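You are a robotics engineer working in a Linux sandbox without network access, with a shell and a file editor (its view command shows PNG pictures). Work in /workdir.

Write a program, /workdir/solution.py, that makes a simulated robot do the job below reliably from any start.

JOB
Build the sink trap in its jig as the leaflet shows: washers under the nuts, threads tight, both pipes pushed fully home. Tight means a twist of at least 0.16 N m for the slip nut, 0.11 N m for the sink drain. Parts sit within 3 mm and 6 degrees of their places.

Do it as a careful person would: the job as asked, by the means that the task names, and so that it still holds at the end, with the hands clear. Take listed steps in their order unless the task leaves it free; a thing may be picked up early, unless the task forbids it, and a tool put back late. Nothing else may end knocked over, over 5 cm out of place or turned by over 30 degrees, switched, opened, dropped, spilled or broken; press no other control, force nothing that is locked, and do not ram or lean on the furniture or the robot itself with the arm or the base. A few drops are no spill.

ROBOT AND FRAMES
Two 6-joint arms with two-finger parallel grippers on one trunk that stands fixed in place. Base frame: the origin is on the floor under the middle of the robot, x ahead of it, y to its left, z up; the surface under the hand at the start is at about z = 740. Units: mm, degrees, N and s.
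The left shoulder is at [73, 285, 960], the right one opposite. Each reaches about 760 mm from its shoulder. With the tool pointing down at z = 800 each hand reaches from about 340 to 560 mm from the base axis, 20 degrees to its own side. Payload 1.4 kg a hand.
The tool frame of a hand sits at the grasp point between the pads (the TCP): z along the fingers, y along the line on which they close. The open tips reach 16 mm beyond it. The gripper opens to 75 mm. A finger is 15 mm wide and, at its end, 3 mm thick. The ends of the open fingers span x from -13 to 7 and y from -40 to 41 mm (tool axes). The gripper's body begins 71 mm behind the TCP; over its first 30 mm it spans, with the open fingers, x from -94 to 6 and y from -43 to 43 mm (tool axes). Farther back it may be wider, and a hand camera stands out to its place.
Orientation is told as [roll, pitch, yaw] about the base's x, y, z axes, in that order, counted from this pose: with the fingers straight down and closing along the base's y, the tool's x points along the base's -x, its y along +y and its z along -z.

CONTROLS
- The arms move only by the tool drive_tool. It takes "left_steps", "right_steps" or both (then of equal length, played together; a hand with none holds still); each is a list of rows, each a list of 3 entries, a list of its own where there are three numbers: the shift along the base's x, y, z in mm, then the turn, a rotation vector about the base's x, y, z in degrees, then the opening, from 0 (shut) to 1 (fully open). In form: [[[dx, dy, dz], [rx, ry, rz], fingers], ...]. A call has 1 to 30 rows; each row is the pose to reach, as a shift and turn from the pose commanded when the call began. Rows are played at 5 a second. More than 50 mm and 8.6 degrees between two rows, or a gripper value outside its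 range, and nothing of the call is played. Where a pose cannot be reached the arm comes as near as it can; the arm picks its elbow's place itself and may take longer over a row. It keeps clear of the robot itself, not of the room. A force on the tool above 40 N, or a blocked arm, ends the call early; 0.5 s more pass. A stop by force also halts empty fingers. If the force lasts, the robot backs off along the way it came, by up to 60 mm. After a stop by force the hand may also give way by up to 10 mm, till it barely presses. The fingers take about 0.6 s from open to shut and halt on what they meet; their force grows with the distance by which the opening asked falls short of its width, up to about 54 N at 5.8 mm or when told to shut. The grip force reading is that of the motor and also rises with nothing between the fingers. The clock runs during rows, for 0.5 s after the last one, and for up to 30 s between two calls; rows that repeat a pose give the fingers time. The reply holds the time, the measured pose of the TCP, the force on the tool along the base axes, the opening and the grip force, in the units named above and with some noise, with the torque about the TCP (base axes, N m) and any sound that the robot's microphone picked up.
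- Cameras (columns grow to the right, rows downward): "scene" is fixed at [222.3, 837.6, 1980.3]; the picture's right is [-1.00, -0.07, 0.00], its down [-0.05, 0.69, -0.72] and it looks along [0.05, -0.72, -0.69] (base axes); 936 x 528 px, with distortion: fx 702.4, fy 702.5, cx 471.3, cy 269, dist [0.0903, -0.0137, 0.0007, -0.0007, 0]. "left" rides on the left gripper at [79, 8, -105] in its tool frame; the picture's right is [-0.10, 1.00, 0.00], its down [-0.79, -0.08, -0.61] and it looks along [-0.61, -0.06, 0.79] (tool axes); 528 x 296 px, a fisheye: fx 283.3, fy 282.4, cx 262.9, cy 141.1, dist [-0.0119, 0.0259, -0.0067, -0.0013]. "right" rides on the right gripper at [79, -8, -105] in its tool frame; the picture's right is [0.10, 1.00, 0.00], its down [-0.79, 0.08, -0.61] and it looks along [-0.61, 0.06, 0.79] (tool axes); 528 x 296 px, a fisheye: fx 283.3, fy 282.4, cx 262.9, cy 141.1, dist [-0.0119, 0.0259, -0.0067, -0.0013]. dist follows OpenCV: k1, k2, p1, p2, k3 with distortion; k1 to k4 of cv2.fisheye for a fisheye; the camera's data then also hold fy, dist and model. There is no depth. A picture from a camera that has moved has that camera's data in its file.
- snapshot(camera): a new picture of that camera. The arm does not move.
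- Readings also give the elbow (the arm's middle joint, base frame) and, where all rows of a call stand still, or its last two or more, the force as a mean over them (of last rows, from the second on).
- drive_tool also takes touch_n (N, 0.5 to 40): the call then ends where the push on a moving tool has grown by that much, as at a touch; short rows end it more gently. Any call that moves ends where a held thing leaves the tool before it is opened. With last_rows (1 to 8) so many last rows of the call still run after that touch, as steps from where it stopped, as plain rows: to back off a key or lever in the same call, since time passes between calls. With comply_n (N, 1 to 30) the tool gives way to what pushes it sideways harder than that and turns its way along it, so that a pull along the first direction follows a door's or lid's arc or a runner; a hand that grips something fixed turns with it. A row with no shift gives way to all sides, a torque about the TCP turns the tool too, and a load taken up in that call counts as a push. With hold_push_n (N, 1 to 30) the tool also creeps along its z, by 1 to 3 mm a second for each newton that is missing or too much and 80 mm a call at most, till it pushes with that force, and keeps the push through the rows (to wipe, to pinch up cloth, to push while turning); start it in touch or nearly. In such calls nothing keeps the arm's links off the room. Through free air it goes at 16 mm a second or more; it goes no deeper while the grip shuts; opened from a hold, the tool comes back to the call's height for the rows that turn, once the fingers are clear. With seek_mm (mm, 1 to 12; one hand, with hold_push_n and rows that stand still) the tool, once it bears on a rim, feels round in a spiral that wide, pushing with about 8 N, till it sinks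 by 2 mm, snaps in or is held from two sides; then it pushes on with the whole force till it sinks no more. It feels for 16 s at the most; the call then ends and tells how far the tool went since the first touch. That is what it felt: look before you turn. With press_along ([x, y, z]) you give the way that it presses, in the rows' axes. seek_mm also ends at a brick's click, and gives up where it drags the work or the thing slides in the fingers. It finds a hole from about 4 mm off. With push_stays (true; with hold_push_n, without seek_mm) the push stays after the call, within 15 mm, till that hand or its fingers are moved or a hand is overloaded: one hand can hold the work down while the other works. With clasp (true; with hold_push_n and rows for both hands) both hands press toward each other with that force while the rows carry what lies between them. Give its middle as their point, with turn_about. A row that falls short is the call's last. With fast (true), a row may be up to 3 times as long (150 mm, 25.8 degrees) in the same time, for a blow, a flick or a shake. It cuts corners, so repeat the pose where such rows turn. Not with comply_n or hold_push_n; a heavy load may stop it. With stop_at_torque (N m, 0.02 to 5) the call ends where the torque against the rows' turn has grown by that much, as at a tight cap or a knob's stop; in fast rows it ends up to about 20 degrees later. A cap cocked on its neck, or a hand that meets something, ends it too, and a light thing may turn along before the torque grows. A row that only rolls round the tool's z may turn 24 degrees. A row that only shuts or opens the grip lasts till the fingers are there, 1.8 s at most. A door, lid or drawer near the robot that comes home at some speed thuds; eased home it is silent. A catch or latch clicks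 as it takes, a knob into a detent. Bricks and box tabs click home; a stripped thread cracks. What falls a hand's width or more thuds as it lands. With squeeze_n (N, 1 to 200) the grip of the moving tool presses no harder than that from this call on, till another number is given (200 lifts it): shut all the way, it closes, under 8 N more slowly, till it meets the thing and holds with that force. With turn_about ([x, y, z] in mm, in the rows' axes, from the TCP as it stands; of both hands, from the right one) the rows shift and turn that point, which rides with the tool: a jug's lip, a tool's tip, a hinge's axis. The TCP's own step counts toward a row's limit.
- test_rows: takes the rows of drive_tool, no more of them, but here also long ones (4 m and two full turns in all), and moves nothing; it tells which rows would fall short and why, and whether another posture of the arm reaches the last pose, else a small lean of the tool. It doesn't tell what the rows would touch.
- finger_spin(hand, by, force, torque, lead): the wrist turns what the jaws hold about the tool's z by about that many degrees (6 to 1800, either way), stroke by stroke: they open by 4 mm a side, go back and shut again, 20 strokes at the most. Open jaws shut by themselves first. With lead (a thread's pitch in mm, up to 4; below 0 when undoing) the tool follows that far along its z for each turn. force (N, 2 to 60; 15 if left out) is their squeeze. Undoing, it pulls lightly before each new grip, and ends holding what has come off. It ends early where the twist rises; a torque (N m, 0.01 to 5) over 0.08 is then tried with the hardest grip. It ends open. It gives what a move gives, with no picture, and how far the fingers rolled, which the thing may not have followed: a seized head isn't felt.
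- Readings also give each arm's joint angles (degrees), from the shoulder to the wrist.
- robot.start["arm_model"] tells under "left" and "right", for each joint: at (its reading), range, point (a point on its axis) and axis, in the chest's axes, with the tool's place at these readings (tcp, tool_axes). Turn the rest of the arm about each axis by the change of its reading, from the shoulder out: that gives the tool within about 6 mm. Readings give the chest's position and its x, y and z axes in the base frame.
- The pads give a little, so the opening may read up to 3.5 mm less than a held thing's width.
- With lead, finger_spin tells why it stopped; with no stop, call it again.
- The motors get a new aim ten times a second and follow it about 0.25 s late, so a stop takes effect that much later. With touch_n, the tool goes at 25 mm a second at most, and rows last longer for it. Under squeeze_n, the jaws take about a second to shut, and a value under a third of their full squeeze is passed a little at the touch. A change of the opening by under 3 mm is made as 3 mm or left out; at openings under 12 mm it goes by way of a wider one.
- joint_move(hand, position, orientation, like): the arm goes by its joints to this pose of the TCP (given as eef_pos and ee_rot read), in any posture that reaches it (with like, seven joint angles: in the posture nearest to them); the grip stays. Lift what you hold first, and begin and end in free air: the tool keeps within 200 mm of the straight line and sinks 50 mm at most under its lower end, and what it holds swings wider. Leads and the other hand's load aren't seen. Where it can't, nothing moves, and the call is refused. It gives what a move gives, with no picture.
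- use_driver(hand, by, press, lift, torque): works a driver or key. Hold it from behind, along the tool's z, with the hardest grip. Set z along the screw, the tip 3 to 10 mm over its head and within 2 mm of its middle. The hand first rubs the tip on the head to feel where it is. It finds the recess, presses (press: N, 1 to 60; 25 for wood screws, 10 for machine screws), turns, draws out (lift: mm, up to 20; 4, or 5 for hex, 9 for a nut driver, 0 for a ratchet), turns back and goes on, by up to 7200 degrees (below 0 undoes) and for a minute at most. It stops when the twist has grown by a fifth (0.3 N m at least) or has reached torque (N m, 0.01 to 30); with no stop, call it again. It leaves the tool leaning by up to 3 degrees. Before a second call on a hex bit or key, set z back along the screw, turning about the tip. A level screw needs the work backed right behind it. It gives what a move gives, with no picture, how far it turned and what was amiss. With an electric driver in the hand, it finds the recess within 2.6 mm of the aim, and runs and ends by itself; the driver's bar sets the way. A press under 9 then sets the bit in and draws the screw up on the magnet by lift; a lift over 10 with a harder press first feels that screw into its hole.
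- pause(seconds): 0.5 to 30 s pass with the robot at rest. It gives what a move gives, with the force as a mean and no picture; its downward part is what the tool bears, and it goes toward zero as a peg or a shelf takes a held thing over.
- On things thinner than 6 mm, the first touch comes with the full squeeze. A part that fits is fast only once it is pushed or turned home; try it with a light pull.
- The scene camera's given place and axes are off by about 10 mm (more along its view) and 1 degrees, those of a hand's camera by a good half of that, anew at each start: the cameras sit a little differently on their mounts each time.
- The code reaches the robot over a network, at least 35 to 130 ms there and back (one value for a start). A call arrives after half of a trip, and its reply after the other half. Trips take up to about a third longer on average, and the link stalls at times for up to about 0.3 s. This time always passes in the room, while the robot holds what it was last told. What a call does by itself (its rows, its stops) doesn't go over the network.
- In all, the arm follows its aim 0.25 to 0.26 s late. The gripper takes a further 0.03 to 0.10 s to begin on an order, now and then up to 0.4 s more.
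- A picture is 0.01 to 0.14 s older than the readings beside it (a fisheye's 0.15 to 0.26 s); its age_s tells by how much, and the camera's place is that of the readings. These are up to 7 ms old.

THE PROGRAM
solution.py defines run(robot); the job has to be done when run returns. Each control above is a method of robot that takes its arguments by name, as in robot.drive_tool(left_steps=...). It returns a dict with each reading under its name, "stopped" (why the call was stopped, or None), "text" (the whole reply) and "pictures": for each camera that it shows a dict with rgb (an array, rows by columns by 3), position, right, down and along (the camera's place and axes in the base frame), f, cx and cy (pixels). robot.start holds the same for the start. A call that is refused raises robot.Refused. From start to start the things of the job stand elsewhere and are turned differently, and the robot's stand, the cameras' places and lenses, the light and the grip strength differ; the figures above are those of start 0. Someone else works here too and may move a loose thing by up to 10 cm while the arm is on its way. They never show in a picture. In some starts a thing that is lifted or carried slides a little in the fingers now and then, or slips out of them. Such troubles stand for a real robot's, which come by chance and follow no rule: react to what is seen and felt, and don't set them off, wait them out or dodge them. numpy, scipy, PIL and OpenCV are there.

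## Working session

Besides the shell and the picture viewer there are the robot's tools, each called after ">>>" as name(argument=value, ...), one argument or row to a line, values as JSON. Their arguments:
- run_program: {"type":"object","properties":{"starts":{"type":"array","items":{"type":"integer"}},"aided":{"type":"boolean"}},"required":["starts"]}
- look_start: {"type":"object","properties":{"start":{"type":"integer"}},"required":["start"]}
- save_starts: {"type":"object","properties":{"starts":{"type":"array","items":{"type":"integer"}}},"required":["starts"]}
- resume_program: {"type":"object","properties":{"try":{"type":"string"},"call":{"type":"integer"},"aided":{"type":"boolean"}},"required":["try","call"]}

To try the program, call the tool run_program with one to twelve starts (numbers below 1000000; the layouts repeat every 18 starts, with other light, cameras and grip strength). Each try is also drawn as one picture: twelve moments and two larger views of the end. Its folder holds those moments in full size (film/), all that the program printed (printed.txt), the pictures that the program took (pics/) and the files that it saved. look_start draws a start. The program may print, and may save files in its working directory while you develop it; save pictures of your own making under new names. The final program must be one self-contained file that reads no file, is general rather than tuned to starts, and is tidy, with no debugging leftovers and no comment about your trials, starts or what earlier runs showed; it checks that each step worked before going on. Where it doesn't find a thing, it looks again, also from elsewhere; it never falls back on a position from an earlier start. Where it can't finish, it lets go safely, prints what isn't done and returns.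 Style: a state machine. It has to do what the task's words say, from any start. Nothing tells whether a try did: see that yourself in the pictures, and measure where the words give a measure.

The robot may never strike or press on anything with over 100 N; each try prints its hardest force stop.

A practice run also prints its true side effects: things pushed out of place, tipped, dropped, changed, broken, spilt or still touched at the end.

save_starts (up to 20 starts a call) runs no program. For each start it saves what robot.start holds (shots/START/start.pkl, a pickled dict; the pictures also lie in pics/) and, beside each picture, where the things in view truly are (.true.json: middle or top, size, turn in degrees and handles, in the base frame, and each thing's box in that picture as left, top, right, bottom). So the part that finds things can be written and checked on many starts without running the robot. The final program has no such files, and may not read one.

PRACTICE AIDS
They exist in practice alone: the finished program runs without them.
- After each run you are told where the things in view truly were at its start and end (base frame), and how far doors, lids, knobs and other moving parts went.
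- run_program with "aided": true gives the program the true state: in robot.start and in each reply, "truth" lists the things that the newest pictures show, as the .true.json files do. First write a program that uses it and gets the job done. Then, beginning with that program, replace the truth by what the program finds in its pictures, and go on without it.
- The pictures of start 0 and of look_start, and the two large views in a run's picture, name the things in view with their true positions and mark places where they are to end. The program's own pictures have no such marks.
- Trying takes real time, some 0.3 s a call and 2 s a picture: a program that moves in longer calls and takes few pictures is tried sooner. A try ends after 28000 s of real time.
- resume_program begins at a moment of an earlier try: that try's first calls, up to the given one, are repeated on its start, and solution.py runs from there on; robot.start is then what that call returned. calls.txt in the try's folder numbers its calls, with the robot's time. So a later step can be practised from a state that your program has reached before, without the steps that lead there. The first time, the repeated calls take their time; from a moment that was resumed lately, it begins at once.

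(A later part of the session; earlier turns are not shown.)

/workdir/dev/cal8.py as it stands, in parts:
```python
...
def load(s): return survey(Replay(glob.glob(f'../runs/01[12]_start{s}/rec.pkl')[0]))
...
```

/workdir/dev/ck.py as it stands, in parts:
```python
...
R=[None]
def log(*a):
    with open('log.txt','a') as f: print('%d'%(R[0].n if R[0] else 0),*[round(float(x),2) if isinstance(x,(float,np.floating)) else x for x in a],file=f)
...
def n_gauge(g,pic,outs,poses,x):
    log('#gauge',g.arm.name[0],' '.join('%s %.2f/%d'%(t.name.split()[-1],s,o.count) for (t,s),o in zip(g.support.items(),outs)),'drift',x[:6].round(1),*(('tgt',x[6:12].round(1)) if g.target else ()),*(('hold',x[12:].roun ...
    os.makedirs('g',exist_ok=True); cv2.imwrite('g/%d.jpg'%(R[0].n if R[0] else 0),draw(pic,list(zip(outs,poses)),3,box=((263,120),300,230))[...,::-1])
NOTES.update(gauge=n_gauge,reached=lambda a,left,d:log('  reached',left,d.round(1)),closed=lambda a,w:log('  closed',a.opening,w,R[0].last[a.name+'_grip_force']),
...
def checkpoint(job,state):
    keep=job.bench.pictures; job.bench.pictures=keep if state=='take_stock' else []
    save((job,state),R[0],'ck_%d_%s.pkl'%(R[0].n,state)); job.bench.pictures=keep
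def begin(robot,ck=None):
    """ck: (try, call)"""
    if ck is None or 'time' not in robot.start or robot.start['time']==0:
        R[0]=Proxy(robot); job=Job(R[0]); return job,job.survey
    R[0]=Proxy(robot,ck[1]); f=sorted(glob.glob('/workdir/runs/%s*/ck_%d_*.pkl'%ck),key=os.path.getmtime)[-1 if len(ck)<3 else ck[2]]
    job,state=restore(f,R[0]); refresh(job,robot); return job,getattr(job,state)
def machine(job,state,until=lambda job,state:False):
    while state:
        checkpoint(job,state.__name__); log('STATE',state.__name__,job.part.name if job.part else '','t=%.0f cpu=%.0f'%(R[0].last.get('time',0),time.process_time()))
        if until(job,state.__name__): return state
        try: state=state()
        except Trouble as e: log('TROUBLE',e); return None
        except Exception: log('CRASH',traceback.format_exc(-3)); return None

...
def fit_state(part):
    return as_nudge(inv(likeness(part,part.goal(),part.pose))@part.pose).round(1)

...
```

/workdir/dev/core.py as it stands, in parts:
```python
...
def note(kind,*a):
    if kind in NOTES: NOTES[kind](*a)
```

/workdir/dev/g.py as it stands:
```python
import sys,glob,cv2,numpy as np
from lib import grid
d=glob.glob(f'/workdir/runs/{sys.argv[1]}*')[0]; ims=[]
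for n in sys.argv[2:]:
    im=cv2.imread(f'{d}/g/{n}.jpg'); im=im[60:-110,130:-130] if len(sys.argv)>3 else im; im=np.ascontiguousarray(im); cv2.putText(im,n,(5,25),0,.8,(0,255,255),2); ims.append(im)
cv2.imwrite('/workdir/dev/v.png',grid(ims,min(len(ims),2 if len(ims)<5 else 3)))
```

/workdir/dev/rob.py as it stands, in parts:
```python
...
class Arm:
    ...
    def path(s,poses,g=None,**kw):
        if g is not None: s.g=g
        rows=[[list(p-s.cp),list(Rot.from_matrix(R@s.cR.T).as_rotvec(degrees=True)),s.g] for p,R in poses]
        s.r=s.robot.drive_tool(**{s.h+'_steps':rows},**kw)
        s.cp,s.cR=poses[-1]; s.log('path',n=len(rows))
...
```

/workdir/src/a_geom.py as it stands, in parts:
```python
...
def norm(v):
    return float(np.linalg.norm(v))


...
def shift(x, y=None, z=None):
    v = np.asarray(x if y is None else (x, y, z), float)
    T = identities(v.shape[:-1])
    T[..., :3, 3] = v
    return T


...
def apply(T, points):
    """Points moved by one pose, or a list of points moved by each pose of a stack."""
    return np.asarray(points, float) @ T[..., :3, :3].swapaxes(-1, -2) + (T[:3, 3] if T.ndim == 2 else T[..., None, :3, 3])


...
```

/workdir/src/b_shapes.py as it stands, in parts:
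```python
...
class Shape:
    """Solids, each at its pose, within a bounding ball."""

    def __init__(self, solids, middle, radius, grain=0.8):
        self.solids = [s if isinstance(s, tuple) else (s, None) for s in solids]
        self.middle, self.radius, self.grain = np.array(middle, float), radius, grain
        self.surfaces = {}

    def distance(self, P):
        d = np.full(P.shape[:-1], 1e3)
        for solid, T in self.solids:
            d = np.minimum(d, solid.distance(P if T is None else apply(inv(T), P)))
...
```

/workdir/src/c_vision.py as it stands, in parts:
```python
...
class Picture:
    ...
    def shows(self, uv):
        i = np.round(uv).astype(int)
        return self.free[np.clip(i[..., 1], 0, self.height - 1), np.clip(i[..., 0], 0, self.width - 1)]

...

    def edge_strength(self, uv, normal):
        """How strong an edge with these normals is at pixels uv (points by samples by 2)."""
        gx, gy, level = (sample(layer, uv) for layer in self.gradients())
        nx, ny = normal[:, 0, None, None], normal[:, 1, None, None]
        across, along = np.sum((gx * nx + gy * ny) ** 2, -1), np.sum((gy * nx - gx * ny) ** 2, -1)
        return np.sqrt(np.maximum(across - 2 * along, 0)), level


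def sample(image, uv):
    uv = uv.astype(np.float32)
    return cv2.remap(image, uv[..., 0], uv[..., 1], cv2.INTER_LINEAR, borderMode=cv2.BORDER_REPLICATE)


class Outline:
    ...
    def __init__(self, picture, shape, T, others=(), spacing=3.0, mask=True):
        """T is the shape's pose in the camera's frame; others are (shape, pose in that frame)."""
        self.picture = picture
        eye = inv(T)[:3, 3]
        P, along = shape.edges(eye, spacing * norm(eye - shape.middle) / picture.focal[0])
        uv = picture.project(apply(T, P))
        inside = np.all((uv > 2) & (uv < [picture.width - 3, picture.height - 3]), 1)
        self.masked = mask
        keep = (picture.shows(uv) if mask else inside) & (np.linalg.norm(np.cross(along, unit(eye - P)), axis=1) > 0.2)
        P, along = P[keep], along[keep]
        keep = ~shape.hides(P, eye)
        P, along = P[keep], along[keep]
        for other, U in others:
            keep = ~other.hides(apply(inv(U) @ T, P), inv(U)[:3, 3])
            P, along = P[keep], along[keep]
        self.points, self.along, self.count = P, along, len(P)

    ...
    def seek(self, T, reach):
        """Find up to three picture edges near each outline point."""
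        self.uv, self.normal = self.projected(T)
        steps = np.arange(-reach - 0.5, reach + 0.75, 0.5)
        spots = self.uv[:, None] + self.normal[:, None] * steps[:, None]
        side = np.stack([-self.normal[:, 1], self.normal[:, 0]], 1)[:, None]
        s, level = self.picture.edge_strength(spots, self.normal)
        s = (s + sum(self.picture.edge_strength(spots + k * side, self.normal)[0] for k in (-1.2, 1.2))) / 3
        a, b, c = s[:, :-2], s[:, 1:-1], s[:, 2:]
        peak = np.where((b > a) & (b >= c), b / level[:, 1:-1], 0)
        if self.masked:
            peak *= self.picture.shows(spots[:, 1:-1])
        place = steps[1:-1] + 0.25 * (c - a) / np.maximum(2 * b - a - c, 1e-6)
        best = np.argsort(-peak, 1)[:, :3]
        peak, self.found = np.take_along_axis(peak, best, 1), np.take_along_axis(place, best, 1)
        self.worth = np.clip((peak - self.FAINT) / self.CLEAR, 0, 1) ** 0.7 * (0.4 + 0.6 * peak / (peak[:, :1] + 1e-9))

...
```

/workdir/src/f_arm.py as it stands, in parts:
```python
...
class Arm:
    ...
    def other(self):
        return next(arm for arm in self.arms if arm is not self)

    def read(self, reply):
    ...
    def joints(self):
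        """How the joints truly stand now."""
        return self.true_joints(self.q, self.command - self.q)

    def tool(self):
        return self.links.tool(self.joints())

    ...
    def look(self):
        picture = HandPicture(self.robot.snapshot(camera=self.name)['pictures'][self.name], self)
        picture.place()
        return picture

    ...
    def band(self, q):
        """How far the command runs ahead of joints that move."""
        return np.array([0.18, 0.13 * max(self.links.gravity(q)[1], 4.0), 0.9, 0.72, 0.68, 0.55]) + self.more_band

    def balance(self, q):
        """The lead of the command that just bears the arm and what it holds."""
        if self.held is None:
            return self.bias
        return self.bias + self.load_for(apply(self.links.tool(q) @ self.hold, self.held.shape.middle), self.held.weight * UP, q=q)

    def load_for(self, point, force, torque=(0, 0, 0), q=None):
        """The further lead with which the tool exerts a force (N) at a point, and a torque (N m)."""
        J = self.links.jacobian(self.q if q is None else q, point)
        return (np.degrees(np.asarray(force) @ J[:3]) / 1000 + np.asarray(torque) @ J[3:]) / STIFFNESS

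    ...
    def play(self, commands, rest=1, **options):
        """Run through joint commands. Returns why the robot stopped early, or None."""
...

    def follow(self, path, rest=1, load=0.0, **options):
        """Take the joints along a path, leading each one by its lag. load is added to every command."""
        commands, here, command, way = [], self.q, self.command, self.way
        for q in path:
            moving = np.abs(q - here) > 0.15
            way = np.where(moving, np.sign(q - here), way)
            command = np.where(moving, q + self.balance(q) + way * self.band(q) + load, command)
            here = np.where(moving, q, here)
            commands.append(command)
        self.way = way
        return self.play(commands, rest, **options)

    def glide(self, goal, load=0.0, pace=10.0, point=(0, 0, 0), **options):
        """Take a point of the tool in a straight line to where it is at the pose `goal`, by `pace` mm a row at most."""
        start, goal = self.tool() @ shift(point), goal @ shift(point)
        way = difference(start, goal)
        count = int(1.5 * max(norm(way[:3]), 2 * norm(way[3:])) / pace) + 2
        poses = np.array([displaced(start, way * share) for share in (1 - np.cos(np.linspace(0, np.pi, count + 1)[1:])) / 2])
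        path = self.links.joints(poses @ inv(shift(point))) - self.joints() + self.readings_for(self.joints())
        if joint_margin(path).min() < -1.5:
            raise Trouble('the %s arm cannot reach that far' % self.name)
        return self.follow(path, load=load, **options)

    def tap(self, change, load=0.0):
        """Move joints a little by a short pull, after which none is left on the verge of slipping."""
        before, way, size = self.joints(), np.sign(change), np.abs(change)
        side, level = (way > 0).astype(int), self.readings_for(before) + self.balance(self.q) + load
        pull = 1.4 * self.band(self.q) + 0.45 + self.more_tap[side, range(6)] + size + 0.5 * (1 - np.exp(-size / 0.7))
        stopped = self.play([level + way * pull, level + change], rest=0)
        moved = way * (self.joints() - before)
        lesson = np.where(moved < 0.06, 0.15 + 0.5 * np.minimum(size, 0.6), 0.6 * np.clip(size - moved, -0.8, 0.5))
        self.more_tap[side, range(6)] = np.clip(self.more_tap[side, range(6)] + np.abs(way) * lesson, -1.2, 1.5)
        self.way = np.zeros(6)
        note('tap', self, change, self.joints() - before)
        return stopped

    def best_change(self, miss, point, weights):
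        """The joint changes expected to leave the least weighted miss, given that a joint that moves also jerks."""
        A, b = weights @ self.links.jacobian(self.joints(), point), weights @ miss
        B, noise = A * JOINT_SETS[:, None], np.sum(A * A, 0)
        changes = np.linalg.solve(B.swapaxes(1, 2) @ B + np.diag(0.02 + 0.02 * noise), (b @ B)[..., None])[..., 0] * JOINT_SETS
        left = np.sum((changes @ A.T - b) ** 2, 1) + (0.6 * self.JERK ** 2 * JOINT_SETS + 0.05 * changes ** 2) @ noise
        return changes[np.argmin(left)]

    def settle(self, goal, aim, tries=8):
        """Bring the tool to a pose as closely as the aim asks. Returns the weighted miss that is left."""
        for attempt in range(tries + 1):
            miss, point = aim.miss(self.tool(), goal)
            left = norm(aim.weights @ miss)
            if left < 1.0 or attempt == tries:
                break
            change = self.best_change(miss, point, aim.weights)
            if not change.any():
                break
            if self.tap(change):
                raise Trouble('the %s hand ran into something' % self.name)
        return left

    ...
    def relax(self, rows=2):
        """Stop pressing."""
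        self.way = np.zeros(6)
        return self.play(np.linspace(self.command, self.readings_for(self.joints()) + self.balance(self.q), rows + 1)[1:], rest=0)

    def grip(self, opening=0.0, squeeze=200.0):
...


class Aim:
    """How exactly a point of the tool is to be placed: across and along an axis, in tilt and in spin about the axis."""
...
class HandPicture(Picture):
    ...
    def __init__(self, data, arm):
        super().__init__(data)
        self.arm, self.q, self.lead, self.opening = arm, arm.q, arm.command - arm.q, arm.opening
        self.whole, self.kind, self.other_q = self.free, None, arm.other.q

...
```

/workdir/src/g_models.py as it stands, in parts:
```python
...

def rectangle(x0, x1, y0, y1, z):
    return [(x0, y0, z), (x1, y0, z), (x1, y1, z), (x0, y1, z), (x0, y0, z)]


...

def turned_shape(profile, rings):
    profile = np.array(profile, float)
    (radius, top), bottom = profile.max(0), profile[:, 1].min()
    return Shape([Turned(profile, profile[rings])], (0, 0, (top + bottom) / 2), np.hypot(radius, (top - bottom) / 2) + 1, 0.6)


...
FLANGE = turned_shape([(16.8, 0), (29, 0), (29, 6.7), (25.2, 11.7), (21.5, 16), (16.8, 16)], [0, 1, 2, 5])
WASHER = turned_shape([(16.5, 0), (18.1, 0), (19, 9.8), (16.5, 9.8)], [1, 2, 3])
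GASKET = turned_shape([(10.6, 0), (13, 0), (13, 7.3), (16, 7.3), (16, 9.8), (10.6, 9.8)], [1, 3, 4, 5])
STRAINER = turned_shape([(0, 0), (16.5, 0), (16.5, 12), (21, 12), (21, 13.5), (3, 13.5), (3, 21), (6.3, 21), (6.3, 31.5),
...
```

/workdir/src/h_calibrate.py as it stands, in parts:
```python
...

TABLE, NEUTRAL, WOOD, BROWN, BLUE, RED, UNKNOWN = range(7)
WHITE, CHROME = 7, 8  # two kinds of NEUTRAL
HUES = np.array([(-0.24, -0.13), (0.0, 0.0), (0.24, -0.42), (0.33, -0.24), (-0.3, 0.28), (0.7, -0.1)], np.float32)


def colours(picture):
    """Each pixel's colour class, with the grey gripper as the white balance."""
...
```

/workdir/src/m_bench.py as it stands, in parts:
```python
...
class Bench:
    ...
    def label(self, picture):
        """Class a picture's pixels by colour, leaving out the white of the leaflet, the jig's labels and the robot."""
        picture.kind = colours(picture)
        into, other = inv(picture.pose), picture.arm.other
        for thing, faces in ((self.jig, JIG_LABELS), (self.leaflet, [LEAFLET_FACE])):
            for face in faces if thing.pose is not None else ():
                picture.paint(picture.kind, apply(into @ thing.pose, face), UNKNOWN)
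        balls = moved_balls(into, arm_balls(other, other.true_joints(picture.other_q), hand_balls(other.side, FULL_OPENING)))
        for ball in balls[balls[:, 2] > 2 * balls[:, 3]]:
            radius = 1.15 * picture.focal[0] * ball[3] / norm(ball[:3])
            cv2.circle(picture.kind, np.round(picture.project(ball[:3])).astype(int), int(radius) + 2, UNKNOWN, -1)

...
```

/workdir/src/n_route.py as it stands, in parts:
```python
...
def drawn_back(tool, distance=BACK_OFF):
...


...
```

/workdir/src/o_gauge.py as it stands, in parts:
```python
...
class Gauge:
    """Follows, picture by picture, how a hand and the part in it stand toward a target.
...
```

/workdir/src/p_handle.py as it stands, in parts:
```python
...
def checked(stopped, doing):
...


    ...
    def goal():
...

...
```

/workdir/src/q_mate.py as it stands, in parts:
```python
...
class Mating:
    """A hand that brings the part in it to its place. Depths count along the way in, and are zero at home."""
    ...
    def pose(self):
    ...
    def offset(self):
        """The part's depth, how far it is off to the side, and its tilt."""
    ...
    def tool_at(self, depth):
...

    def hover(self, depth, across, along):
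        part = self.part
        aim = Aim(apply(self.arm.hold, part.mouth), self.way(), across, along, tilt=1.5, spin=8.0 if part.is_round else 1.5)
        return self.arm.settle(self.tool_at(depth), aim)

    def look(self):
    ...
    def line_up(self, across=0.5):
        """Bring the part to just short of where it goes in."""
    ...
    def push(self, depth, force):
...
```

View /workdir/start0/pics/000_scene.png

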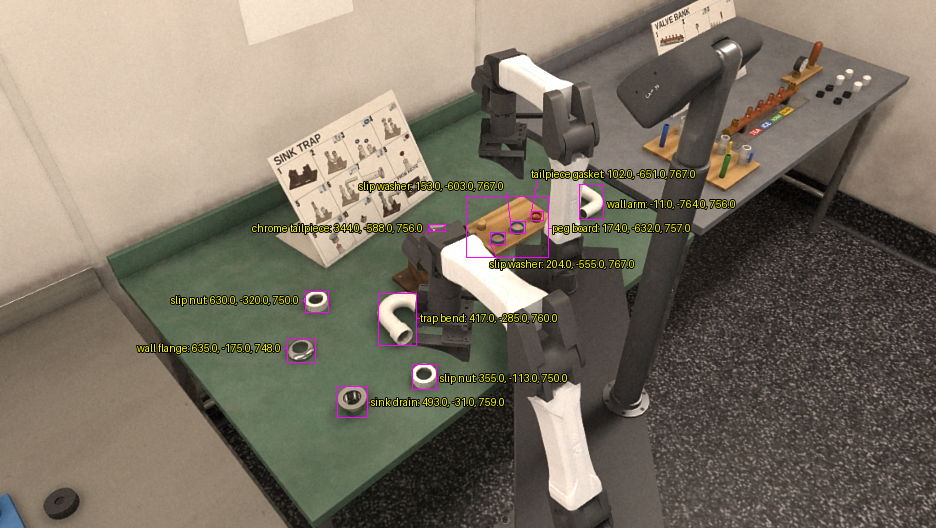

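```bash
cd /workdir/runs/030_start3; cut -c1-210 log.txt | head -90; ls
```

```text
241 STATE first slip washer t=482 cpu=1
242    push 1.0 0 depth 1.4 side 0.5 tilt 0.4 F [ 4. -2.  0.] w 37.1
243    push 3.0 3 depth 1.4 side 1.5 tilt 0.1 F [ 1. -1.  5.] w 37.1
244 #gauge l jig 0.93/325 bend 0.79/371 washer 0.56/118 drift [-0.1  0.   0.   0.2  0.1 -0. ] tgt [-0.2 -0.  -0.  -0.1 -0.2 -0.2] hold [ 0.1 -0.  -0.1 -0.   0.   0. ]
244    look depth 2.0 side 0.4 tilt 0.5 F [ 1. -1.  5.] w 37.1
248 #gauge l jig 0.91/267 bend 0.78/364 washer 0.62/150 drift [ 0.   0.  -0.1 -0.2 -0.4 -0.1] tgt [-0.2 -0.8  0.2  0.2  0.6  0. ]
248 released [-1.2  0.  -2.3 -0.6  1.2 -0. ]
258 #gauge l jig 0.93/290 bend 0.80/379 washer 0.62/130 drift [ 0.1  0.1 -0.   0.1  0.   0. ] tgt [ 0.   0.1  0.1 -0.1  0.1  0. ]
267 #gauge l jig 0.91/298 bend 0.77/382 washer 0.61/134 drift [-0.1  0.  -0.1  0.   0.1  0.1] tgt [ 0.  -0.   0.1 -0.1  0.1  0. ]
267 width 33.1
269 #gauge l jig 0.93/303 bend 0.79/382 washer 0.53/118 drift [ 0.  -0.   0.1 -0.1  0.1  0. ] tgt [-0.   0.1  0.2  0.1 -0.1 -0. ]
269 press 0 [-1.4  0.1 -1.9 -0.7  1.2 -0. ] [ 1.2 -0.1 10.3] [ 4.8 -1.7  1.7]
271 #gauge l jig 0.93/329 bend 0.77/362 washer 0.61/114 drift [ 0.1 -0.   0.   0.2  0.2 -0. ] tgt [-0.2  1.4 -1.6 -0.9 -0.3  0. ]
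271 press 4 [-2.6  0.6 -3.5 -0.9  0.2 -0. ] [ 0.6 -2.6  9.6] [ 2.8 -1.2  4.4]
273 #gauge l jig 0.94/391 bend 0.76/369 washer 0.39/114 drift [-0.   0.   0.1  0.2  0.1  0.1] tgt [-0.5  0.6 -1.5 -0.1 -0.1  0. ]
273 press 8 [-3.4  0.5 -4.9 -0.9  0.1  0. ] [-1.9 -4.6  6. ] [-1.4  1.   8.1]
275 #gauge l jig 0.93/386 bend 0.78/367 washer 0.44/123 drift [-0.   0.   0.1  0.1 -0.  -0. ] tgt [-0.3  0.5 -0.4  0.3 -0.  -0. ]
275 press 14 [-4.   0.5 -5.4 -0.7  0.3 -0. ] [-1.1 -4.7  6.2] [ 2.4  0.2 16.8]
278 #gauge l jig 0.87/284 bend 0.72/340 washer 0.59/126 drift [-0.  -0.1 -0.1 -0.3 -0.1  0.1] tgt [ 0.  -0.3 -0.1  0.   0.   0. ]
278 pressed [-3.8  0.3 -5.5 -0.7  0.4 -0. ]
278 STATE choose slip washer t=522 cpu=4
278 STATE plan slip washer t=522 cpu=4
278 PLAN slip washer pick r z15 t22 j3=116 o22 | place r z15 t22 j3=54 o22
278 STATE handle slip washer t=522 cpu=4
282   spotted slip washer 0.81 [-0.8  1.5  0.9  0.6 -0.4 -0. ]
284 #gauge r washer 0.90/174 drift [-0. -0. -0. -0.  0. -0.] tgt [-0.1  0.   0.  -0.1  0.4  0. ]
286 #gauge r washer 0.90/187 drift [ 0. -0. -0. -0.  0. -0.] tgt [ 0.1 -0.1 -0.1 -0.   0.1  0. ]
295 #gauge r washer 0.87/202 drift [-0. -0. -0.  0.  0. -0.] tgt [-0.4  0.6 -0.  -0.  -0.1  0. ]
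301   reached 0.99 [-0.2 -0.1 -0.7 -0.6  0.5  0. ]
302   closed 37.1 38 6.6
304 #gauge r washer 0.75/166 drift [0. 0. 0. 0. 0. 0.] hold [-0.5  0.   0.3  0.  -0.5 -0. ]
304 STATE plan slip washer t=559 cpu=5
304 PLAN slip washer place r z16 t23 j3=54 o22
304 STATE place slip washer t=559 cpu=5
308 #gauge r jig 0.84/264 washer 0.24/115 bend 0.81/351 washer 0.60/168 drift [-0.1  0.1 -0.1 -0.3 -0.4 -0.2] tgt [-0.1 -0.8 -0.1 -2.3 -1.1  0.2] hold [-0.5  0.   1.1  0.   0.5 -0. ]
308    look depth -24.3 side 5.0 tilt 2.9 F [-2. -2.  0.] w 37.1
317 #gauge r jig 0.87/411 washer 0.18/51 bend 0.84/294 washer 0.59/164 drift [ 0.2 -0.1 -0.   0.1  0.2  0. ] tgt [-0.4 -0.8  0.2  0.5 -0.1 -0.2] hold [-2.6 -0.2 -0.5  0.3  8.2 -0.1]
317    look depth -8.6 side 2.7 tilt 9.8 F [0. 2. 0.] w 37.1
326 #gauge r jig 0.86/430 washer 0.20/51 bend 0.81/297 washer 0.61/163 drift [-0.1 -0.  -0.   0.   0.1  0. ] tgt [-0.1 -0.1  0.1 -0.  -0.  -0.1] hold [ 0.   0.  -0.4 -0.1  0.8  0. ]
326    look depth -3.4 side 2.6 tilt 9.5 F [-1. -0. -1.] w 37.1
335 #gauge r jig 0.88/404 washer 0.11/65 bend 0.81/317 washer 0.65/164 drift [ 0.1  0.   0.   0.  -0.1  0. ] tgt [-0.  -0.   0.1 -0.   0.  -0. ] hold [-0.2 -0.   0.1 -0.   0.3  0.1]
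335    look depth -5.7 side 1.5 tilt 9.3 F [-2.  0. -0.] w 37.1
343 #gauge r jig 0.88/402 washer 0.15/68 bend 0.82/322 washer 0.63/163 drift [ 0. -0. -0.  0.  0.  0.] tgt [-0. -0.  0. -0. -0. -0.] hold [-0.1 -0.  -0.2 -0.1  0.4  0.1]
343    look depth -6.7 side 0.3 tilt 10.2 F [-4. -2. -1.] w 37.1
344    push 1.0 0 depth 2.3 side 2.5 tilt 0.7 F [5. 3. 1.] w 37.1
345    push 3.0 3 depth 1.2 side 1.8 tilt 0.3 F [ 2. -0.  6.] w 37.1
346 #gauge r jig 0.91/401 washer 0.48/66 bend 0.81/345 washer 0.45/132 drift [-0.1  0.1  0.1  0.1  0.2 -0. ] tgt [-0.2 -0.8  0.   1.8  0.4 -0.3] hold [ 0.   0.  -0.1 -0.1 -4.   0.1]
346    look depth 0.6 side 2.5 tilt 3.5 F [ 2. -0.  6.] w 37.1
350 #gauge r jig 0.90/354 bend 0.82/317 washer 0.22/46 washer 0.60/160 drift [-0.1  0.1 -0.2 -0.  -0.5 -0. ] tgt [-2.5  2.5  0.2 -0.3  1.2 -0.1]
350 released [ 0.8  0.7 -1.2  2.2 -0.7 -0. ]
358 #gauge r jig 0.90/366 bend 0.78/357 washer 0.35/80 washer 0.65/140 drift [-0.2  0.1 -0.1  0.1  0.1 -0. ] tgt [-0.1 -0.   0.2 -0.2  0.3 -0. ]
367 #gauge r jig 0.89/333 bend 0.80/358 washer 0.22/82 washer 0.67/143 drift [ 0.   0.1 -0.1  0.1 -0.1 -0.1] tgt [-0.1  0.1 -0.   0.1  0.1 -0. ]
367 width 33.9
369 #gauge r jig 0.90/354 bend 0.62/365 washer 0.34/83 washer 0.55/132 drift [ 0.3 -0.1  0.3 -0.3  0.3  0.2] tgt [ 0.5 -0.4  0.6 -0.8  0.4 -0.1]
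369 press 0 [ 1.2  1.  -0.5  1.4 -1.5  0. ] [-0.2  1.4  9. ] [5.2 2.8 2.1]
371 #gauge r jig 0.89/389 bend 0.66/351 washer 0.32/75 washer 0.57/122 drift [-0.1 -0.1  0.3  0.2  0.4 -0.1] tgt [-1.   0.1 -1.1  0.4 -0.2  0.1]
371 press 4 [ 1.1  0.  -1.6  1.7 -1.1 -0. ] [ 1.9 -0.6  9.1] [-0.2 -0.5  4.8]
373 #gauge r jig 0.90/389 bend 0.65/351 washer 0.33/75 washer 0.54/122 drift [ 0.  -0.   0.1  0.2  0.1 -0.1] tgt [-0.2 -0.  -0.1 -0.2  0.4  0. ]
373 press 8 [ 1.1 -0.2 -1.7  1.3 -1.3  0. ] [ 1.8 -0.2  8.8] [ 1.3 -0.3 10.2]
375 #gauge r jig 0.92/390 bend 0.62/354 washer 0.40/75 washer 0.54/118 drift [0.  0.  0.1 0.  0.1 0. ] tgt [ 0.1  0.1 -0.3 -0.1  0.1  0. ]
375 press 14 [ 1.1 -0.1 -2.   1.1 -1.4  0. ] [ 2.2 -0.4  8.7] [-1.2 -1.6 15.1]
378 #gauge r jig 0.85/261 bend 0.59/341 washer 0.22/102 washer 0.62/124 drift [ 0.3 -0.2 -0.1 -0.4 -0.1  0.2] tgt [ 0.1 -0.6 -0.6 -0.2 -0.2  0. ]
378 pressed [ 1.7 -0.  -2.7  1.3 -1.6  0. ]
378 STATE choose slip washer t=639 cpu=10
378 STATE plan slip nut t=639 cpu=10
378 PLAN slip nut pick l z16 t22 j3=131 o22 | place l z16 t23 j3=67 o22
378 STATE handle slip nut t=639 cpu=10
382   spotted slip nut 0.83 [-1.9  1.3  1.6  1.3 -1.1 -0.1]
384 #gauge l nut 0.86/270 drift [ 0. -0. -0.  0. -0.  0.] tgt [ 0.1  0.9 -0.1 -0.   0.2  0. ]
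386 #gauge l nut 0.87/286 drift [-0. -0. -0.  0.  0. -0.] tgt [ 0.6 -0.4 -0.1 -0.  -0.  -0. ]
389 #gauge l nut 0.83/298 drift [-0. -0. -0. -0. -0.  0.] tgt [ 0.6 -1.  -0.1  0.   0.2  0. ]
389   reached 0.67 [ 1.1 -0.2  0.7 -0.2  0.5  0. ]
390   closed 49.9 51 58.9
392 #gauge l nut 0.91/244 drift [0. 0. 0. 0. 0. 0.] hold [-0.2  0.3  0.3 -0.1  0.2 -0.1]
392 STATE plan slip nut t=663 cpu=11
392 PLAN slip nut place l z15 t24 j3=69 o22
392 STATE place slip nut t=663 cpu=11
395 #gauge l jig 0.87/241 washer 0.21/115 washer 0.49/99 bend 0.62/297 nut 0.87/244 drift [ 0.  -0.  -0.  -0.2  0.   0. ] tgt [ 0.6  0.6 -0.1  0.8 -0.5  0.5] hold [ 0.  -0.  -0.1 -0.   0.   0. ]
395    look depth -26.5 side 2.0 tilt 0.9 F [1. 2. 2.] w 49.9
403 #gauge l jig 0.89/294 washer 0.19/97 washer 0.53/102 bend 0.69/293 nut 0.88/244 drift [ 0.  -0.  -0.   0.  -0.1 -0.1] tgt [-0.   0.3 -0.   0.3 -0.1  0.2] hold [-0.   0.   0.1  0.1 -0.1 -0. ]
403    look depth -18.4 side 1.1 tilt 0.9 F [-3.  2. -2.] w 49.9
412 #gauge l jig 0.90/329 washer 0.23/81 washer 0.55/88 bend 0.74/271 nut 0.91/245 drift [ 0.  -0.   0.  -0.   0.1 -0.1] tgt [-0.1  0.3 -0.   0.2 -0.1  0.1] hold [-0.1 -0.   0.1  0.  -0.1 -0. ]
412    look depth -13.0 side 0.5 tilt 1.5 F [-3.  2. -1.] w 49.9
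calls.txt
ck_241_first.pkl
ck_278_choose.pkl
ck_278_handle.pkl
ck_278_plan.pkl
ck_304_place.pkl
ck_304_plan.pkl
ck_378_choose.pkl
ck_378_handle.pkl
ck_378_plan.pkl
ck_392_place.pkl
ck_392_plan.pkl
ck_412_place.pkl
film
film.png
g
lag.txt
log.txt
pics
printed.txt
solution.py
```

```bash
cd /workdir; python - <<'E'
import json,glob
f=sorted(glob.glob('shots/3/pics/*scene*.true.json')+glob.glob('shots/3/*scene*.true.json'))[0]
d=json.load(open(f)); 
for t in (d if isinstance(d,list) else d.get('things',d))[:6]: print(t)
E
ls dev | tr '\n' ' '; cat runs/030_start3/printed.txt | tail -5
```

```text
{'name': 'trap bend', 'centre': [462.0, 214.0, 760.0], 'size': [123.0, 43.0, 130.0], 'yaw': -86.0, 'tilt': 87, 'foot_top_z': [734.0, 786.0], 'box': [422, 353, 436, 367]}
{'name': 'slip washer', 'centre': [400.0, -109.0, 767.0], 'size': [38.0, 38.0, 10.0], 'yaw': -110.0, 'tilt': 0, 'foot_top_z': [762.0, 772.0], 'box': [492, 248, 507, 261]}
{'name': 'slip washer', 'centre': [375.0, -175.0, 767.0], 'size': [38.0, 38.0, 10.0], 'yaw': -110.0, 'tilt': 0, 'foot_top_z': [762.0, 772.0], 'box': [512, 235, 526, 248]}
{'name': 'wall flange', 'centre': [515.0, 473.0, 748.0], 'size': [58.0, 58.0, 16.0], 'yaw': 51.0, 'tilt': 0, 'foot_top_z': [740.0, 756.0], 'box': [322, 404, 349, 429]}
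{'name': 'tailpiece gasket', 'centre': [351.0, -241.0, 767.0], 'size': [32.0, 32.0, 10.0], 'yaw': -110.0, 'tilt': 0, 'foot_top_z': [762.0, 772.0], 'box': [532, 223, 544, 233]}
{'name': 'drain strainer', 'centre': [650.0, -163.0, 757.0], 'size': [42.0, 42.0, 34.0], 'yaw': -48.0, 'tilt': 0, 'foot_top_z': [740.0, 774.0], 'box': [421, 205, 436, 219]}
__pycache__ a.txt arm1.py arm2.py b.txt cache0.pkl cache1.pkl cache10.pkl cache11.pkl cache12.pkl cache13.pkl cache14.pkl cache15.pkl cache16.pkl cache17.pkl cache2.pkl cache3.pkl cache4.pkl cache5.pkl cache6.pkl cache7.pkl cache8.pkl cache9.pkl cal7.pkl cal7.py cal8.py ck.py col0.py core.py find0.py find1.py fing.pkl fing0.py fing1.py g.py jig0.py jig1.py jig2.py jigT.pkl jigT2.pkl leaf0.py lib.py mkb.py ortho0.py ov.py ov0.png ov1.png ov2.png parts1.py plan0.py plan15.pkl plan17.pkl plan2.pkl plan7.pkl plan9.pkl rec.py reg.py rob.py survey0.py t1.py t2.py truth.py v.png v1.py 
```

```bash
cd /workdir; python - <<'E'
import re
p='src/f_arm.py'; s=open(p).read()
s=s.replace('''    def follow(self, path, rest=1, load=0.0, **options):
        """Take the joints along a path, leading each one by its lag. load is added to every command."""
        commands, here, command, way = [], self.q, self.command, self.way
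        for q in path:
            moving = np.abs(q - here) > 0.15
            way = np.where(moving, np.sign(q - here), way)
            command = np.where(moving, q + self.balance(q) + way * self.band(q) + load, command)
            here = np.where(moving, q, here)
            commands.append(command)
        self.way = way
        return self.play(commands, rest, **options)

    def glide(self, goal, load=0.0, pace=10.0, point=(0, 0, 0), **options):
        """Take a point of the tool in a straight line to where it is at the pose `goal`, by `pace` mm a row at most."""
''','''    def follow(self, path, rest=1, load=None, **options):
        """Take the joints along a path, leading each one by its lag, and by load(q) if that is given."""
        commands, here, command, way = [], self.q, self.command, self.way
        for q in path:
            moving = np.abs(q - here) > 0.15
            way, here = np.where(moving, np.sign(q - here), way), np.where(moving, q, here)
            lead = self.balance(q) + way * self.band(q)
            command = np.where(moving, q + lead, command) if load is None else here + lead + load(q)
            commands.append(command)
        self.way = way
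        return self.play(commands, rest, **options)

    def glide(self, goal, pace=10.0, point=(0, 0, 0), force=None, **options):
        """Take a point of the tool in a straight line to where it is at the pose `goal`, by `pace` mm a row at most."""
        def load(q):
            return self.load_for(apply(self.links.tool(q), point), force, q=q)

''')
s=s.replace("return self.follow(path, load=load, **options)","return self.follow(path, load=None if force is None else load, **options)")
s=s.replace('''            change = self.best_change(miss, point, aim.weights)
            if not change.any():
                break
            if self.tap(change):
''','''            change = self.best_change(miss, point, aim.weights)
            if not change.any():
                break
            far = attempt < 3 and left > 3 and np.abs(self.links.joints(goal) - self.joints()).max() > 4.5
            if self.glide(goal, pace=4, point=aim.point) if far else self.tap(change):
''')
open(p,'w').write(s)
p='dev/ck.py'; s=open(p).read()
s+='''
def tru(part):
    """true centre, yaw, tilt of the nearest thing of this name; and the believed one"""
    key=part.name.split()[-1]; c=[t for t in (R[0].truth or []) if t['name'].split()[-1]==key]
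    if not c: return 'unseen'
    ref=apply(part.goal(),part.shape.middle) if isinstance(part,Part) else part.middle
    t=min(c,key=lambda t:norm(np.array(t['centre'])-ref)); return '%s %s y%d t%d'%(key,' '.join('%d'%x for x in t['centre']),t['yaw'],t['tilt'])
'''
open(p,'w').write(s)
E
cat > solution.py <<'E'
import sys; sys.path.insert(0,'/workdir/dev')
from ck import *
def washer(job,m):
    b=job.bench; a=job.move.arm; part=job.part
    m.push(1.5,1)
    m.look(); log(tru(part),tru(b.parts[0])); a.relax()
    part.pose=m.pose(); part.fitted=True; T=a.tool()
    a.grip(a.width+8); a.held=None
    g=Gauge(b,a,part,4*SEATED); g.look(); log('released',fit_state(part),tru(part))
    a.grip(job.move.opening)
    a.glide(shift(0,0,15)@T); g.look(); log('released',fit_state(part),tru(part))
    a.glide(drawn_back(a.tool(),30)); g.look(); log('released',fit_state(part),tru(part))
def place(job):
    b=job.bench; a=job.move.arm; part=job.part
    m=Mating(b,part,job.move); m.line_up(.5)
    if part.shape is WASHER: washer(job,m); return job.choose
    log(tru(part),tru(b.parts[0]))
    job.m=m; checkpoint(job,'place')
Job.place=place
def run(robot):
    job,state=begin(robot,('029_start3',241))
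    def first(): washer(job,job.m); return job.choose
    machine(job,first)
E
```

```text
(no output)
```

>>> resume_program(
  try="029_start3",
  call=241,
  aided=true,
)

```text
start 3: the program ran to its end; ended at 624 s after 110 calls; force stops 0; side effects: tr nut1 is still touched; picture: runs/031_start3/film.png
truly, at the start (base frame, mm): trap bend middle [462.0, 214.0, 760.0], turned -86.0 degrees; slip washer middle [400.0, -109.0, 767.0], turned -110.0 degrees; slip washer middle [375.0, -175.0, 767.0], turned -110.0 degrees; wall flange middle [515.0, 473.0, 748.0], turned 51.0 degrees; tailpiece gasket middle [351.0, -241.0, 767.0], turned -110.0 degrees; drain strainer middle [650.0, -163.0, 757.0], turned -48.0 degrees; slip nut middle [326.0, 272.0, 750.0], turned 149.0 degrees; slip nut middle [370.0, 443.0, 750.0], turned 153.0 degrees; chrome tailpiece middle [613.0, -283.0, 756.0], turned 68.0 degrees; wall arm middle [467.0, -449.0, 756.0], turned -23.0 degrees; sink drain middle [591.0, 356.0, 759.0], turned -114.0 degrees; peg board middle [407.0, -192.0, 757.0], turned -110.0 degrees
truly, at the end (base frame, mm): trap bend middle [510.0, 25.0, 817.0], turned -90.0 degrees; slip washer middle [507.0, -16.0, 865.0], turned -101.0 degrees; slip washer middle [507.0, 67.0, 883.0], turned -81.0 degrees; wall flange middle [515.0, 473.0, 748.0], turned 51.0 degrees; tailpiece gasket middle [351.0, -241.0, 767.0], turned -110.0 degrees; drain strainer middle [650.0, -163.0, 757.0], turned -48.0 degrees; slip nut middle [326.0, 272.0, 750.0], turned 149.0 degrees; slip nut middle [507.0, 67.0, 902.0], turned 104.0 degrees; chrome tailpiece middle [613.0, -283.0, 756.0], turned 68.0 degrees; wall arm middle [467.0, -449.0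, 756.0], turned -23.0 degrees; sink drain middle [591.0, 356.0, 759.0], turned -114.0 degrees; trap leaflet middle [768.0, 150.0, 873.0], turned -90.0 degrees; peg board middle [407.0, -192.0, 757.0], turned -110.0 degrees
```

```bash
cd /workdir/runs; d=$(ls -d 031*); grep -v "#\|STATE" $d/log.txt | cut -c1-200
```

```text
242    push 1.5 1 depth 0.2 side 1.9 tilt 0.8 F [ 1. -1.  2.] w 37.1
243    look depth -1.3 side 1.4 tilt 4.1 F [ 1. -1.  2.] w 37.1
243 washer 507 67 884 y-81 t2 bend 510 25 817 y-90 t2
246 released [-1.6 -0.8  0.1 -2.4  5.3 -0. ] washer 507 67 883 y-81 t3
249 released [-1.6 -0.9  0.1 -2.6  5.2  0. ] washer 507 67 883 y-81 t3
251 released [-1.6 -0.9  0.4 -2.8  5.2 -0. ] washer 507 67 883 y-81 t3
251 PLAN slip washer pick r z15 t22 j3=116 o22 | place r z15 t22 j3=53 o22
255   spotted slip washer 0.82 [-1.2  1.3  0.7  0.5 -0.1 -0. ]
266   reached 0.49 [-0.1 -0.1 -0.3  0.   0.4 -0.1]
267   closed 37.1 38 7.8
269 PLAN slip washer place r z15 t22 j3=52 o22
273    look depth -18.8 side 2.8 tilt 0.4 F [-2. -0.  1.] w 37.1
277    look depth -9.2 side 1.2 tilt 1.3 F [2. 0. 0.] w 37.1
285    look depth -6.5 side 0.7 tilt 1.0 F [1. 1. 0.] w 37.1
294    look depth -5.1 side 0.9 tilt 0.8 F [-2. -1. -1.] w 37.1
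303    look depth -4.3 side 0.6 tilt 0.7 F [3. 1. 1.] w 37.1
304    push 1.5 1 depth -0.8 side 4.9 tilt 0.2 F [1. 1. 2.] w 37.1
305    look depth -0.6 side 3.3 tilt 0.4 F [1. 1. 2.] w 37.1
305 washer 507 -18 867 y-101 t3 bend 510 25 817 y-90 t2
308 released [ 4.2 -2.9 -0.5 -1.2  0.  -0. ] washer 507 -16 865 y-101 t19
311 released [ 4.8 -3.1 -0.3 -1.  -0.2 -0. ] washer 507 -16 865 y-101 t19
313 released [ 4.6 -3.4 -0.2 -1.  -0.4 -0. ] washer 507 -16 865 y-101 t19
313 PLAN slip nut pick l z15 t14 j3=122 o22 | place l z15 t17 j3=52 o22
317   spotted slip nut 0.85 [-2.4  1.1  2.6  1.1 -1.3 -0. ]
325   reached 0.84 [-0.1 -0.  -0.7 -0.6  1.2  0. ]
326   closed 49.9 51 58.7
328 PLAN slip nut place l z17 t18 j3=56 o22
331    look depth -23.5 side 2.2 tilt 0.1 F [-1.  1.  1.] w 49.9
335    look depth -17.4 side 0.3 tilt 0.6 F [ 0. -1.  0.] w 49.9
344    look depth -14.5 side 1.9 tilt 1.9 F [-3.  2. -1.] w 49.9
351    look depth -14.2 side 0.1 tilt 0.7 F [ 0. -1.  0.] w 49.9
351 nut 507 67 902 y104 t1 bend 510 25 817 y-90 t2
```

```bash
cd /workdir/dev; python g.py 031 243 251 305 313
```

```text
(no output)
```

View /workdir/dev/v.png

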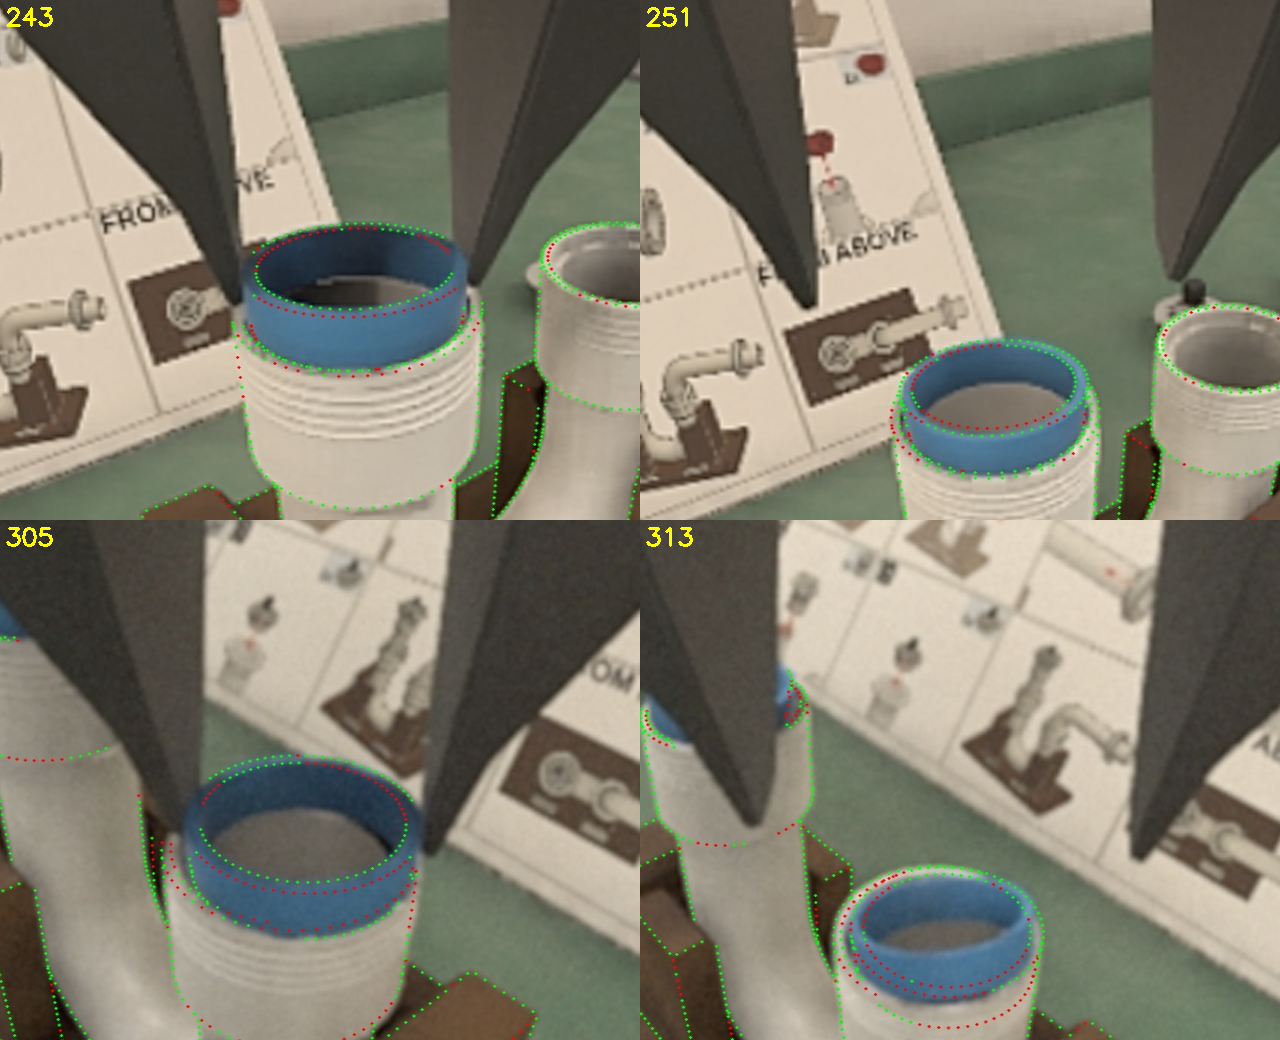

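```bash
cd /workdir; python - <<'E'
p='src/b_shapes.py'; s=open(p).read()
s=s.replace('''    """Solids, each at its pose, within a bounding ball."""

    def __init__(self, solids, middle, radius, grain=0.8):''','''    """Solids, each at its pose, within a bounding ball. hue is its colour, if that tells it from all else."""

    def __init__(self, solids, middle, radius, grain=0.8, hue=None):''')
s=s.replace("self.middle, self.radius, self.grain = np.array(middle, float), radius, grain","self.middle, self.radius, self.grain, self.hue = np.array(middle, float), radius, grain, hue")
open(p,'w').write(s)
p='src/c_vision.py'; s=open(p).read()
s=s.replace('''    def edge_strength(self''','''    @functools.lru_cache(maxsize=4)
    def close_to(self, hue):
        return cv2.dilate((self.kind == hue).astype(np.float32), cv2.getStructuringElement(cv2.MORPH_ELLIPSE, (5, 5)))

    def edge_strength(self''')
s=s.replace("        self.picture = picture\n        eye","        self.picture, self.hue = picture, shape.hue\n        eye")
s=s.replace('''            peak *= self.picture.shows(spots[:, 1:-1])
''','''            peak *= self.picture.shows(spots[:, 1:-1])
        if self.hue is not None:
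            peak *= sample(self.picture.close_to(self.hue), spots[:, 1:-1])
''')
open(p,'w').write(s)
p='src/h_calibrate.py'; s=open(p).read()
s=s.replace('''TABLE, NEUTRAL, WOOD, BROWN, BLUE, RED, UNKNOWN = range(7)
WHITE, CHROME = 7, 8  # two kinds of NEUTRAL
''','')
open(p,'w').write(s)
p='src/g_models.py'; s=open(p).read()
s=s.replace('''def rectangle(''','''TABLE, NEUTRAL, WOOD, BROWN, BLUE, RED, UNKNOWN = range(7)
WHITE, CHROME = 7, 8  # two kinds of NEUTRAL


def rectangle(''',1)
s=s.replace("def turned_shape(profile, rings):","def turned_shape(profile, rings, hue=None):").replace("(top - bottom) / 2) + 1, 0.6)","(top - bottom) / 2) + 1, 0.6, hue)")
s=s.replace("(16.5, 9.8)], [1, 2, 3])","(16.5, 9.8)], [0, 1, 2, 3], BLUE)").replace("(10.6, 9.8)], [1, 3, 4, 5])","(10.6, 9.8)], [0, 1, 3, 4, 5], RED)")
open(p,'w').write(s)
p='src/f_arm.py'; s=open(p).read()
s=s.replace('''    def tap(self, change, load=0.0):''','''    def tap(self, change, load=0.0, free=True):''')
s=s.replace("+ np.abs(way) * lesson, -1.2, 1.5)","+ free * np.abs(way) * lesson, -1.2, 1.5)")
open(p,'w').write(s)
p='src/q_mate.py'; s=open(p).read()
s=s.replace('''    def hover(self, depth, across, along):
        part = self.part
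        aim = Aim(apply(self.arm.hold, part.mouth), self.way(), across, along, tilt=1.5, spin=8.0 if part.is_round else 1.5)
        return self.arm.settle(self.tool_at(depth), aim)
''','''    def aim(self, across, along):
        part = self.part
        return Aim(apply(self.arm.hold, part.mouth), self.way(), across, along, tilt=1.5, spin=8.0 if part.is_round else 1.5)

    def hover(self, depth, across, along):
        return self.arm.settle(self.tool_at(depth), self.aim(across, along))

    def advance(self, depth, force=0.0, step=2.5, across=0.5, patience=2):
        """Work the part in by taps till it is at a depth or goes no farther. Returns the depth reached."""
        arm, aim, idle = self.arm, self.aim(across, 0.7), 0
        deepest = here = self.offset()[0]
        while here < depth - 0.5 and idle < patience:
            miss, point = aim.miss(arm.tool(), self.tool_at(min(depth, here + step)))
            stopped = arm.tap(arm.best_change(miss, point, aim.weights), arm.load_for(point, force * self.way()), free=False)
            checked(stopped, 'fitting the ' + self.part.name)
            here = self.offset()[0]
            idle, deepest = 0 if here > deepest + 0.4 else idle + 1, max(deepest, here)
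            note('mate', self, 'advance %.0f' % force)
        return here
''')
open(p,'w').write(s)
p='dev/ck.py'; s=open(p).read()
s=s.replace("    os.makedirs('g',exist_ok=True);","""    os.makedirs('g',exist_ok=True); c=copy.copy(pic); c.arm=None
    with open('g/%d.pkl'%(R[0].n if R[0] else 0),'wb') as f: pickle.dump((c,[(t.name,T) for t,T in zip(g.support,poses)]),f)
   """)
open(p,'w').write(s)
E
sed -i 's/    m.push(1.5,1)/    m.advance(4,patience=3)/' solution.py; grep -n "def n_gauge" -A5 dev/ck.py | cut -c1-120 | tail -3; python -c "
import sys; sys.path.insert(0,'dev'); import ck"
```

```text
35-    with open('g/%d.pkl'%(R[0].n if R[0] else 0),'wb') as f: pickle.dump((c,[(t.name,T) for t,T in zip(g.support,pose
36-    cv2.imwrite('g/%d.jpg'%(R[0].n if R[0] else 0),draw(pic,list(zip(outs,poses)),3,box=((263,120),300,230))[...,::-1
37-NOTES.update(gauge=n_gauge,reached=lambda a,left,d:log('  reached',left,d.round(1)),closed=lambda a,w:log('  closed',
```

>>> resume_program(
  try="029_start3",
  call=241,
  aided=true,
)

```text
start 3: the program ran to its end; ended at 489 s after 7 calls; force stops 0; side effects: tr bend is still touched; tr washer1 is still touched; picture: runs/032_start3/film.png
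truly, at the start (base frame, mm): trap bend middle [462.0, 214.0, 760.0], turned -86.0 degrees; slip washer middle [400.0, -109.0, 767.0], turned -110.0 degrees; slip washer middle [375.0, -175.0, 767.0], turned -110.0 degrees; wall flange middle [515.0, 473.0, 748.0], turned 51.0 degrees; tailpiece gasket middle [351.0, -241.0, 767.0], turned -110.0 degrees; drain strainer middle [650.0, -163.0, 757.0], turned -48.0 degrees; slip nut middle [326.0, 272.0, 750.0], turned 149.0 degrees; slip nut middle [370.0, 443.0, 750.0], turned 153.0 degrees; chrome tailpiece middle [613.0, -283.0, 756.0], turned 68.0 degrees; wall arm middle [467.0, -449.0, 756.0], turned -23.0 degrees; sink drain middle [591.0, 356.0, 759.0], turned -114.0 degrees; peg board middle [407.0, -192.0, 757.0], turned -110.0 degrees
truly, at the end (base frame, mm): trap bend middle [510.0, 25.0, 817.0], turned -90.0 degrees; slip washer middle [400.0, -109.0, 767.0], turned -110.0 degrees; slip washer middle [509.0, 66.0, 883.0], turned -78.0 degrees; wall flange middle [515.0, 473.0, 748.0], turned 51.0 degrees; tailpiece gasket middle [351.0, -241.0, 767.0], turned -110.0 degrees; drain strainer middle [650.0, -163.0, 757.0], turned -48.0 degrees; slip nut middle [326.0, 272.0, 750.0], turned 149.0 degrees; slip nut middle [370.0, 443.0, 750.0], turned 153.0 degrees; chrome tailpiece middle [613.0, -283.0, 756.0], turned 68.0 degrees; wall arm middle [467.0, -449.0, 756.0], turned -23.0 degrees; sink drain middle [591.0, 356.0, 759.0], turned -114.0 degrees; trap leaflet middle [768.0, 150.0, 873.0], turned -90.0 degrees; peg board middle [407.0, -192.0, 757.0], turned -110.0 degrees
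```

```bash
cd /workdir/runs; d=$(ls -d 032*); grep -v "#\|STATE" $d/log.txt | cut -c1-200
```

```text
242    advance 0 depth -4.5 side 0.2 tilt 0.7 F [-0. -0.  1.] w 37.1
243    advance 0 depth -0.3 side 0.9 tilt 1.2 F [-2.  0. -0.] w 37.1
244    advance 0 depth 1.4 side 0.5 tilt 1.0 F [-0.  1. -1.] w 37.1
245    advance 0 depth 1.5 side 0.7 tilt 1.1 F [-1.  0. -0.] w 37.1
246    advance 0 depth 1.6 side 0.5 tilt 1.1 F [-1. -0. -0.] w 37.1
247    advance 0 depth 1.6 side 0.5 tilt 1.1 F [1. 0. 1.] w 37.1
248    look depth 1.6 side 0.5 tilt 1.3 F [1. 0. 1.] w 37.1
248 TROUBLE the slip washer has slipped
```

```bash
cd /workdir; python - <<'E'
p='src/m_bench.py'; s=open(p).read()
s=s.replace("        picture.kind = colours(picture)\n","        picture.hues = colours(picture)\n        picture.kind = picture.hues.copy()\n")
open(p,'w').write(s)
p='src/c_vision.py'; s=open(p).read()
s=s.replace("(self.kind == hue)","(self.hues == hue)")
open(p,'w').write(s)
p='src/f_arm.py'; s=open(p).read()
s=s.replace("self.whole, self.kind, self.other_q = self.free, None, arm.other.q","self.whole, self.hues, self.kind, self.other_q = self.free, None, None, arm.other.q")
open(p,'w').write(s)
E
```

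```text
(no output)
```

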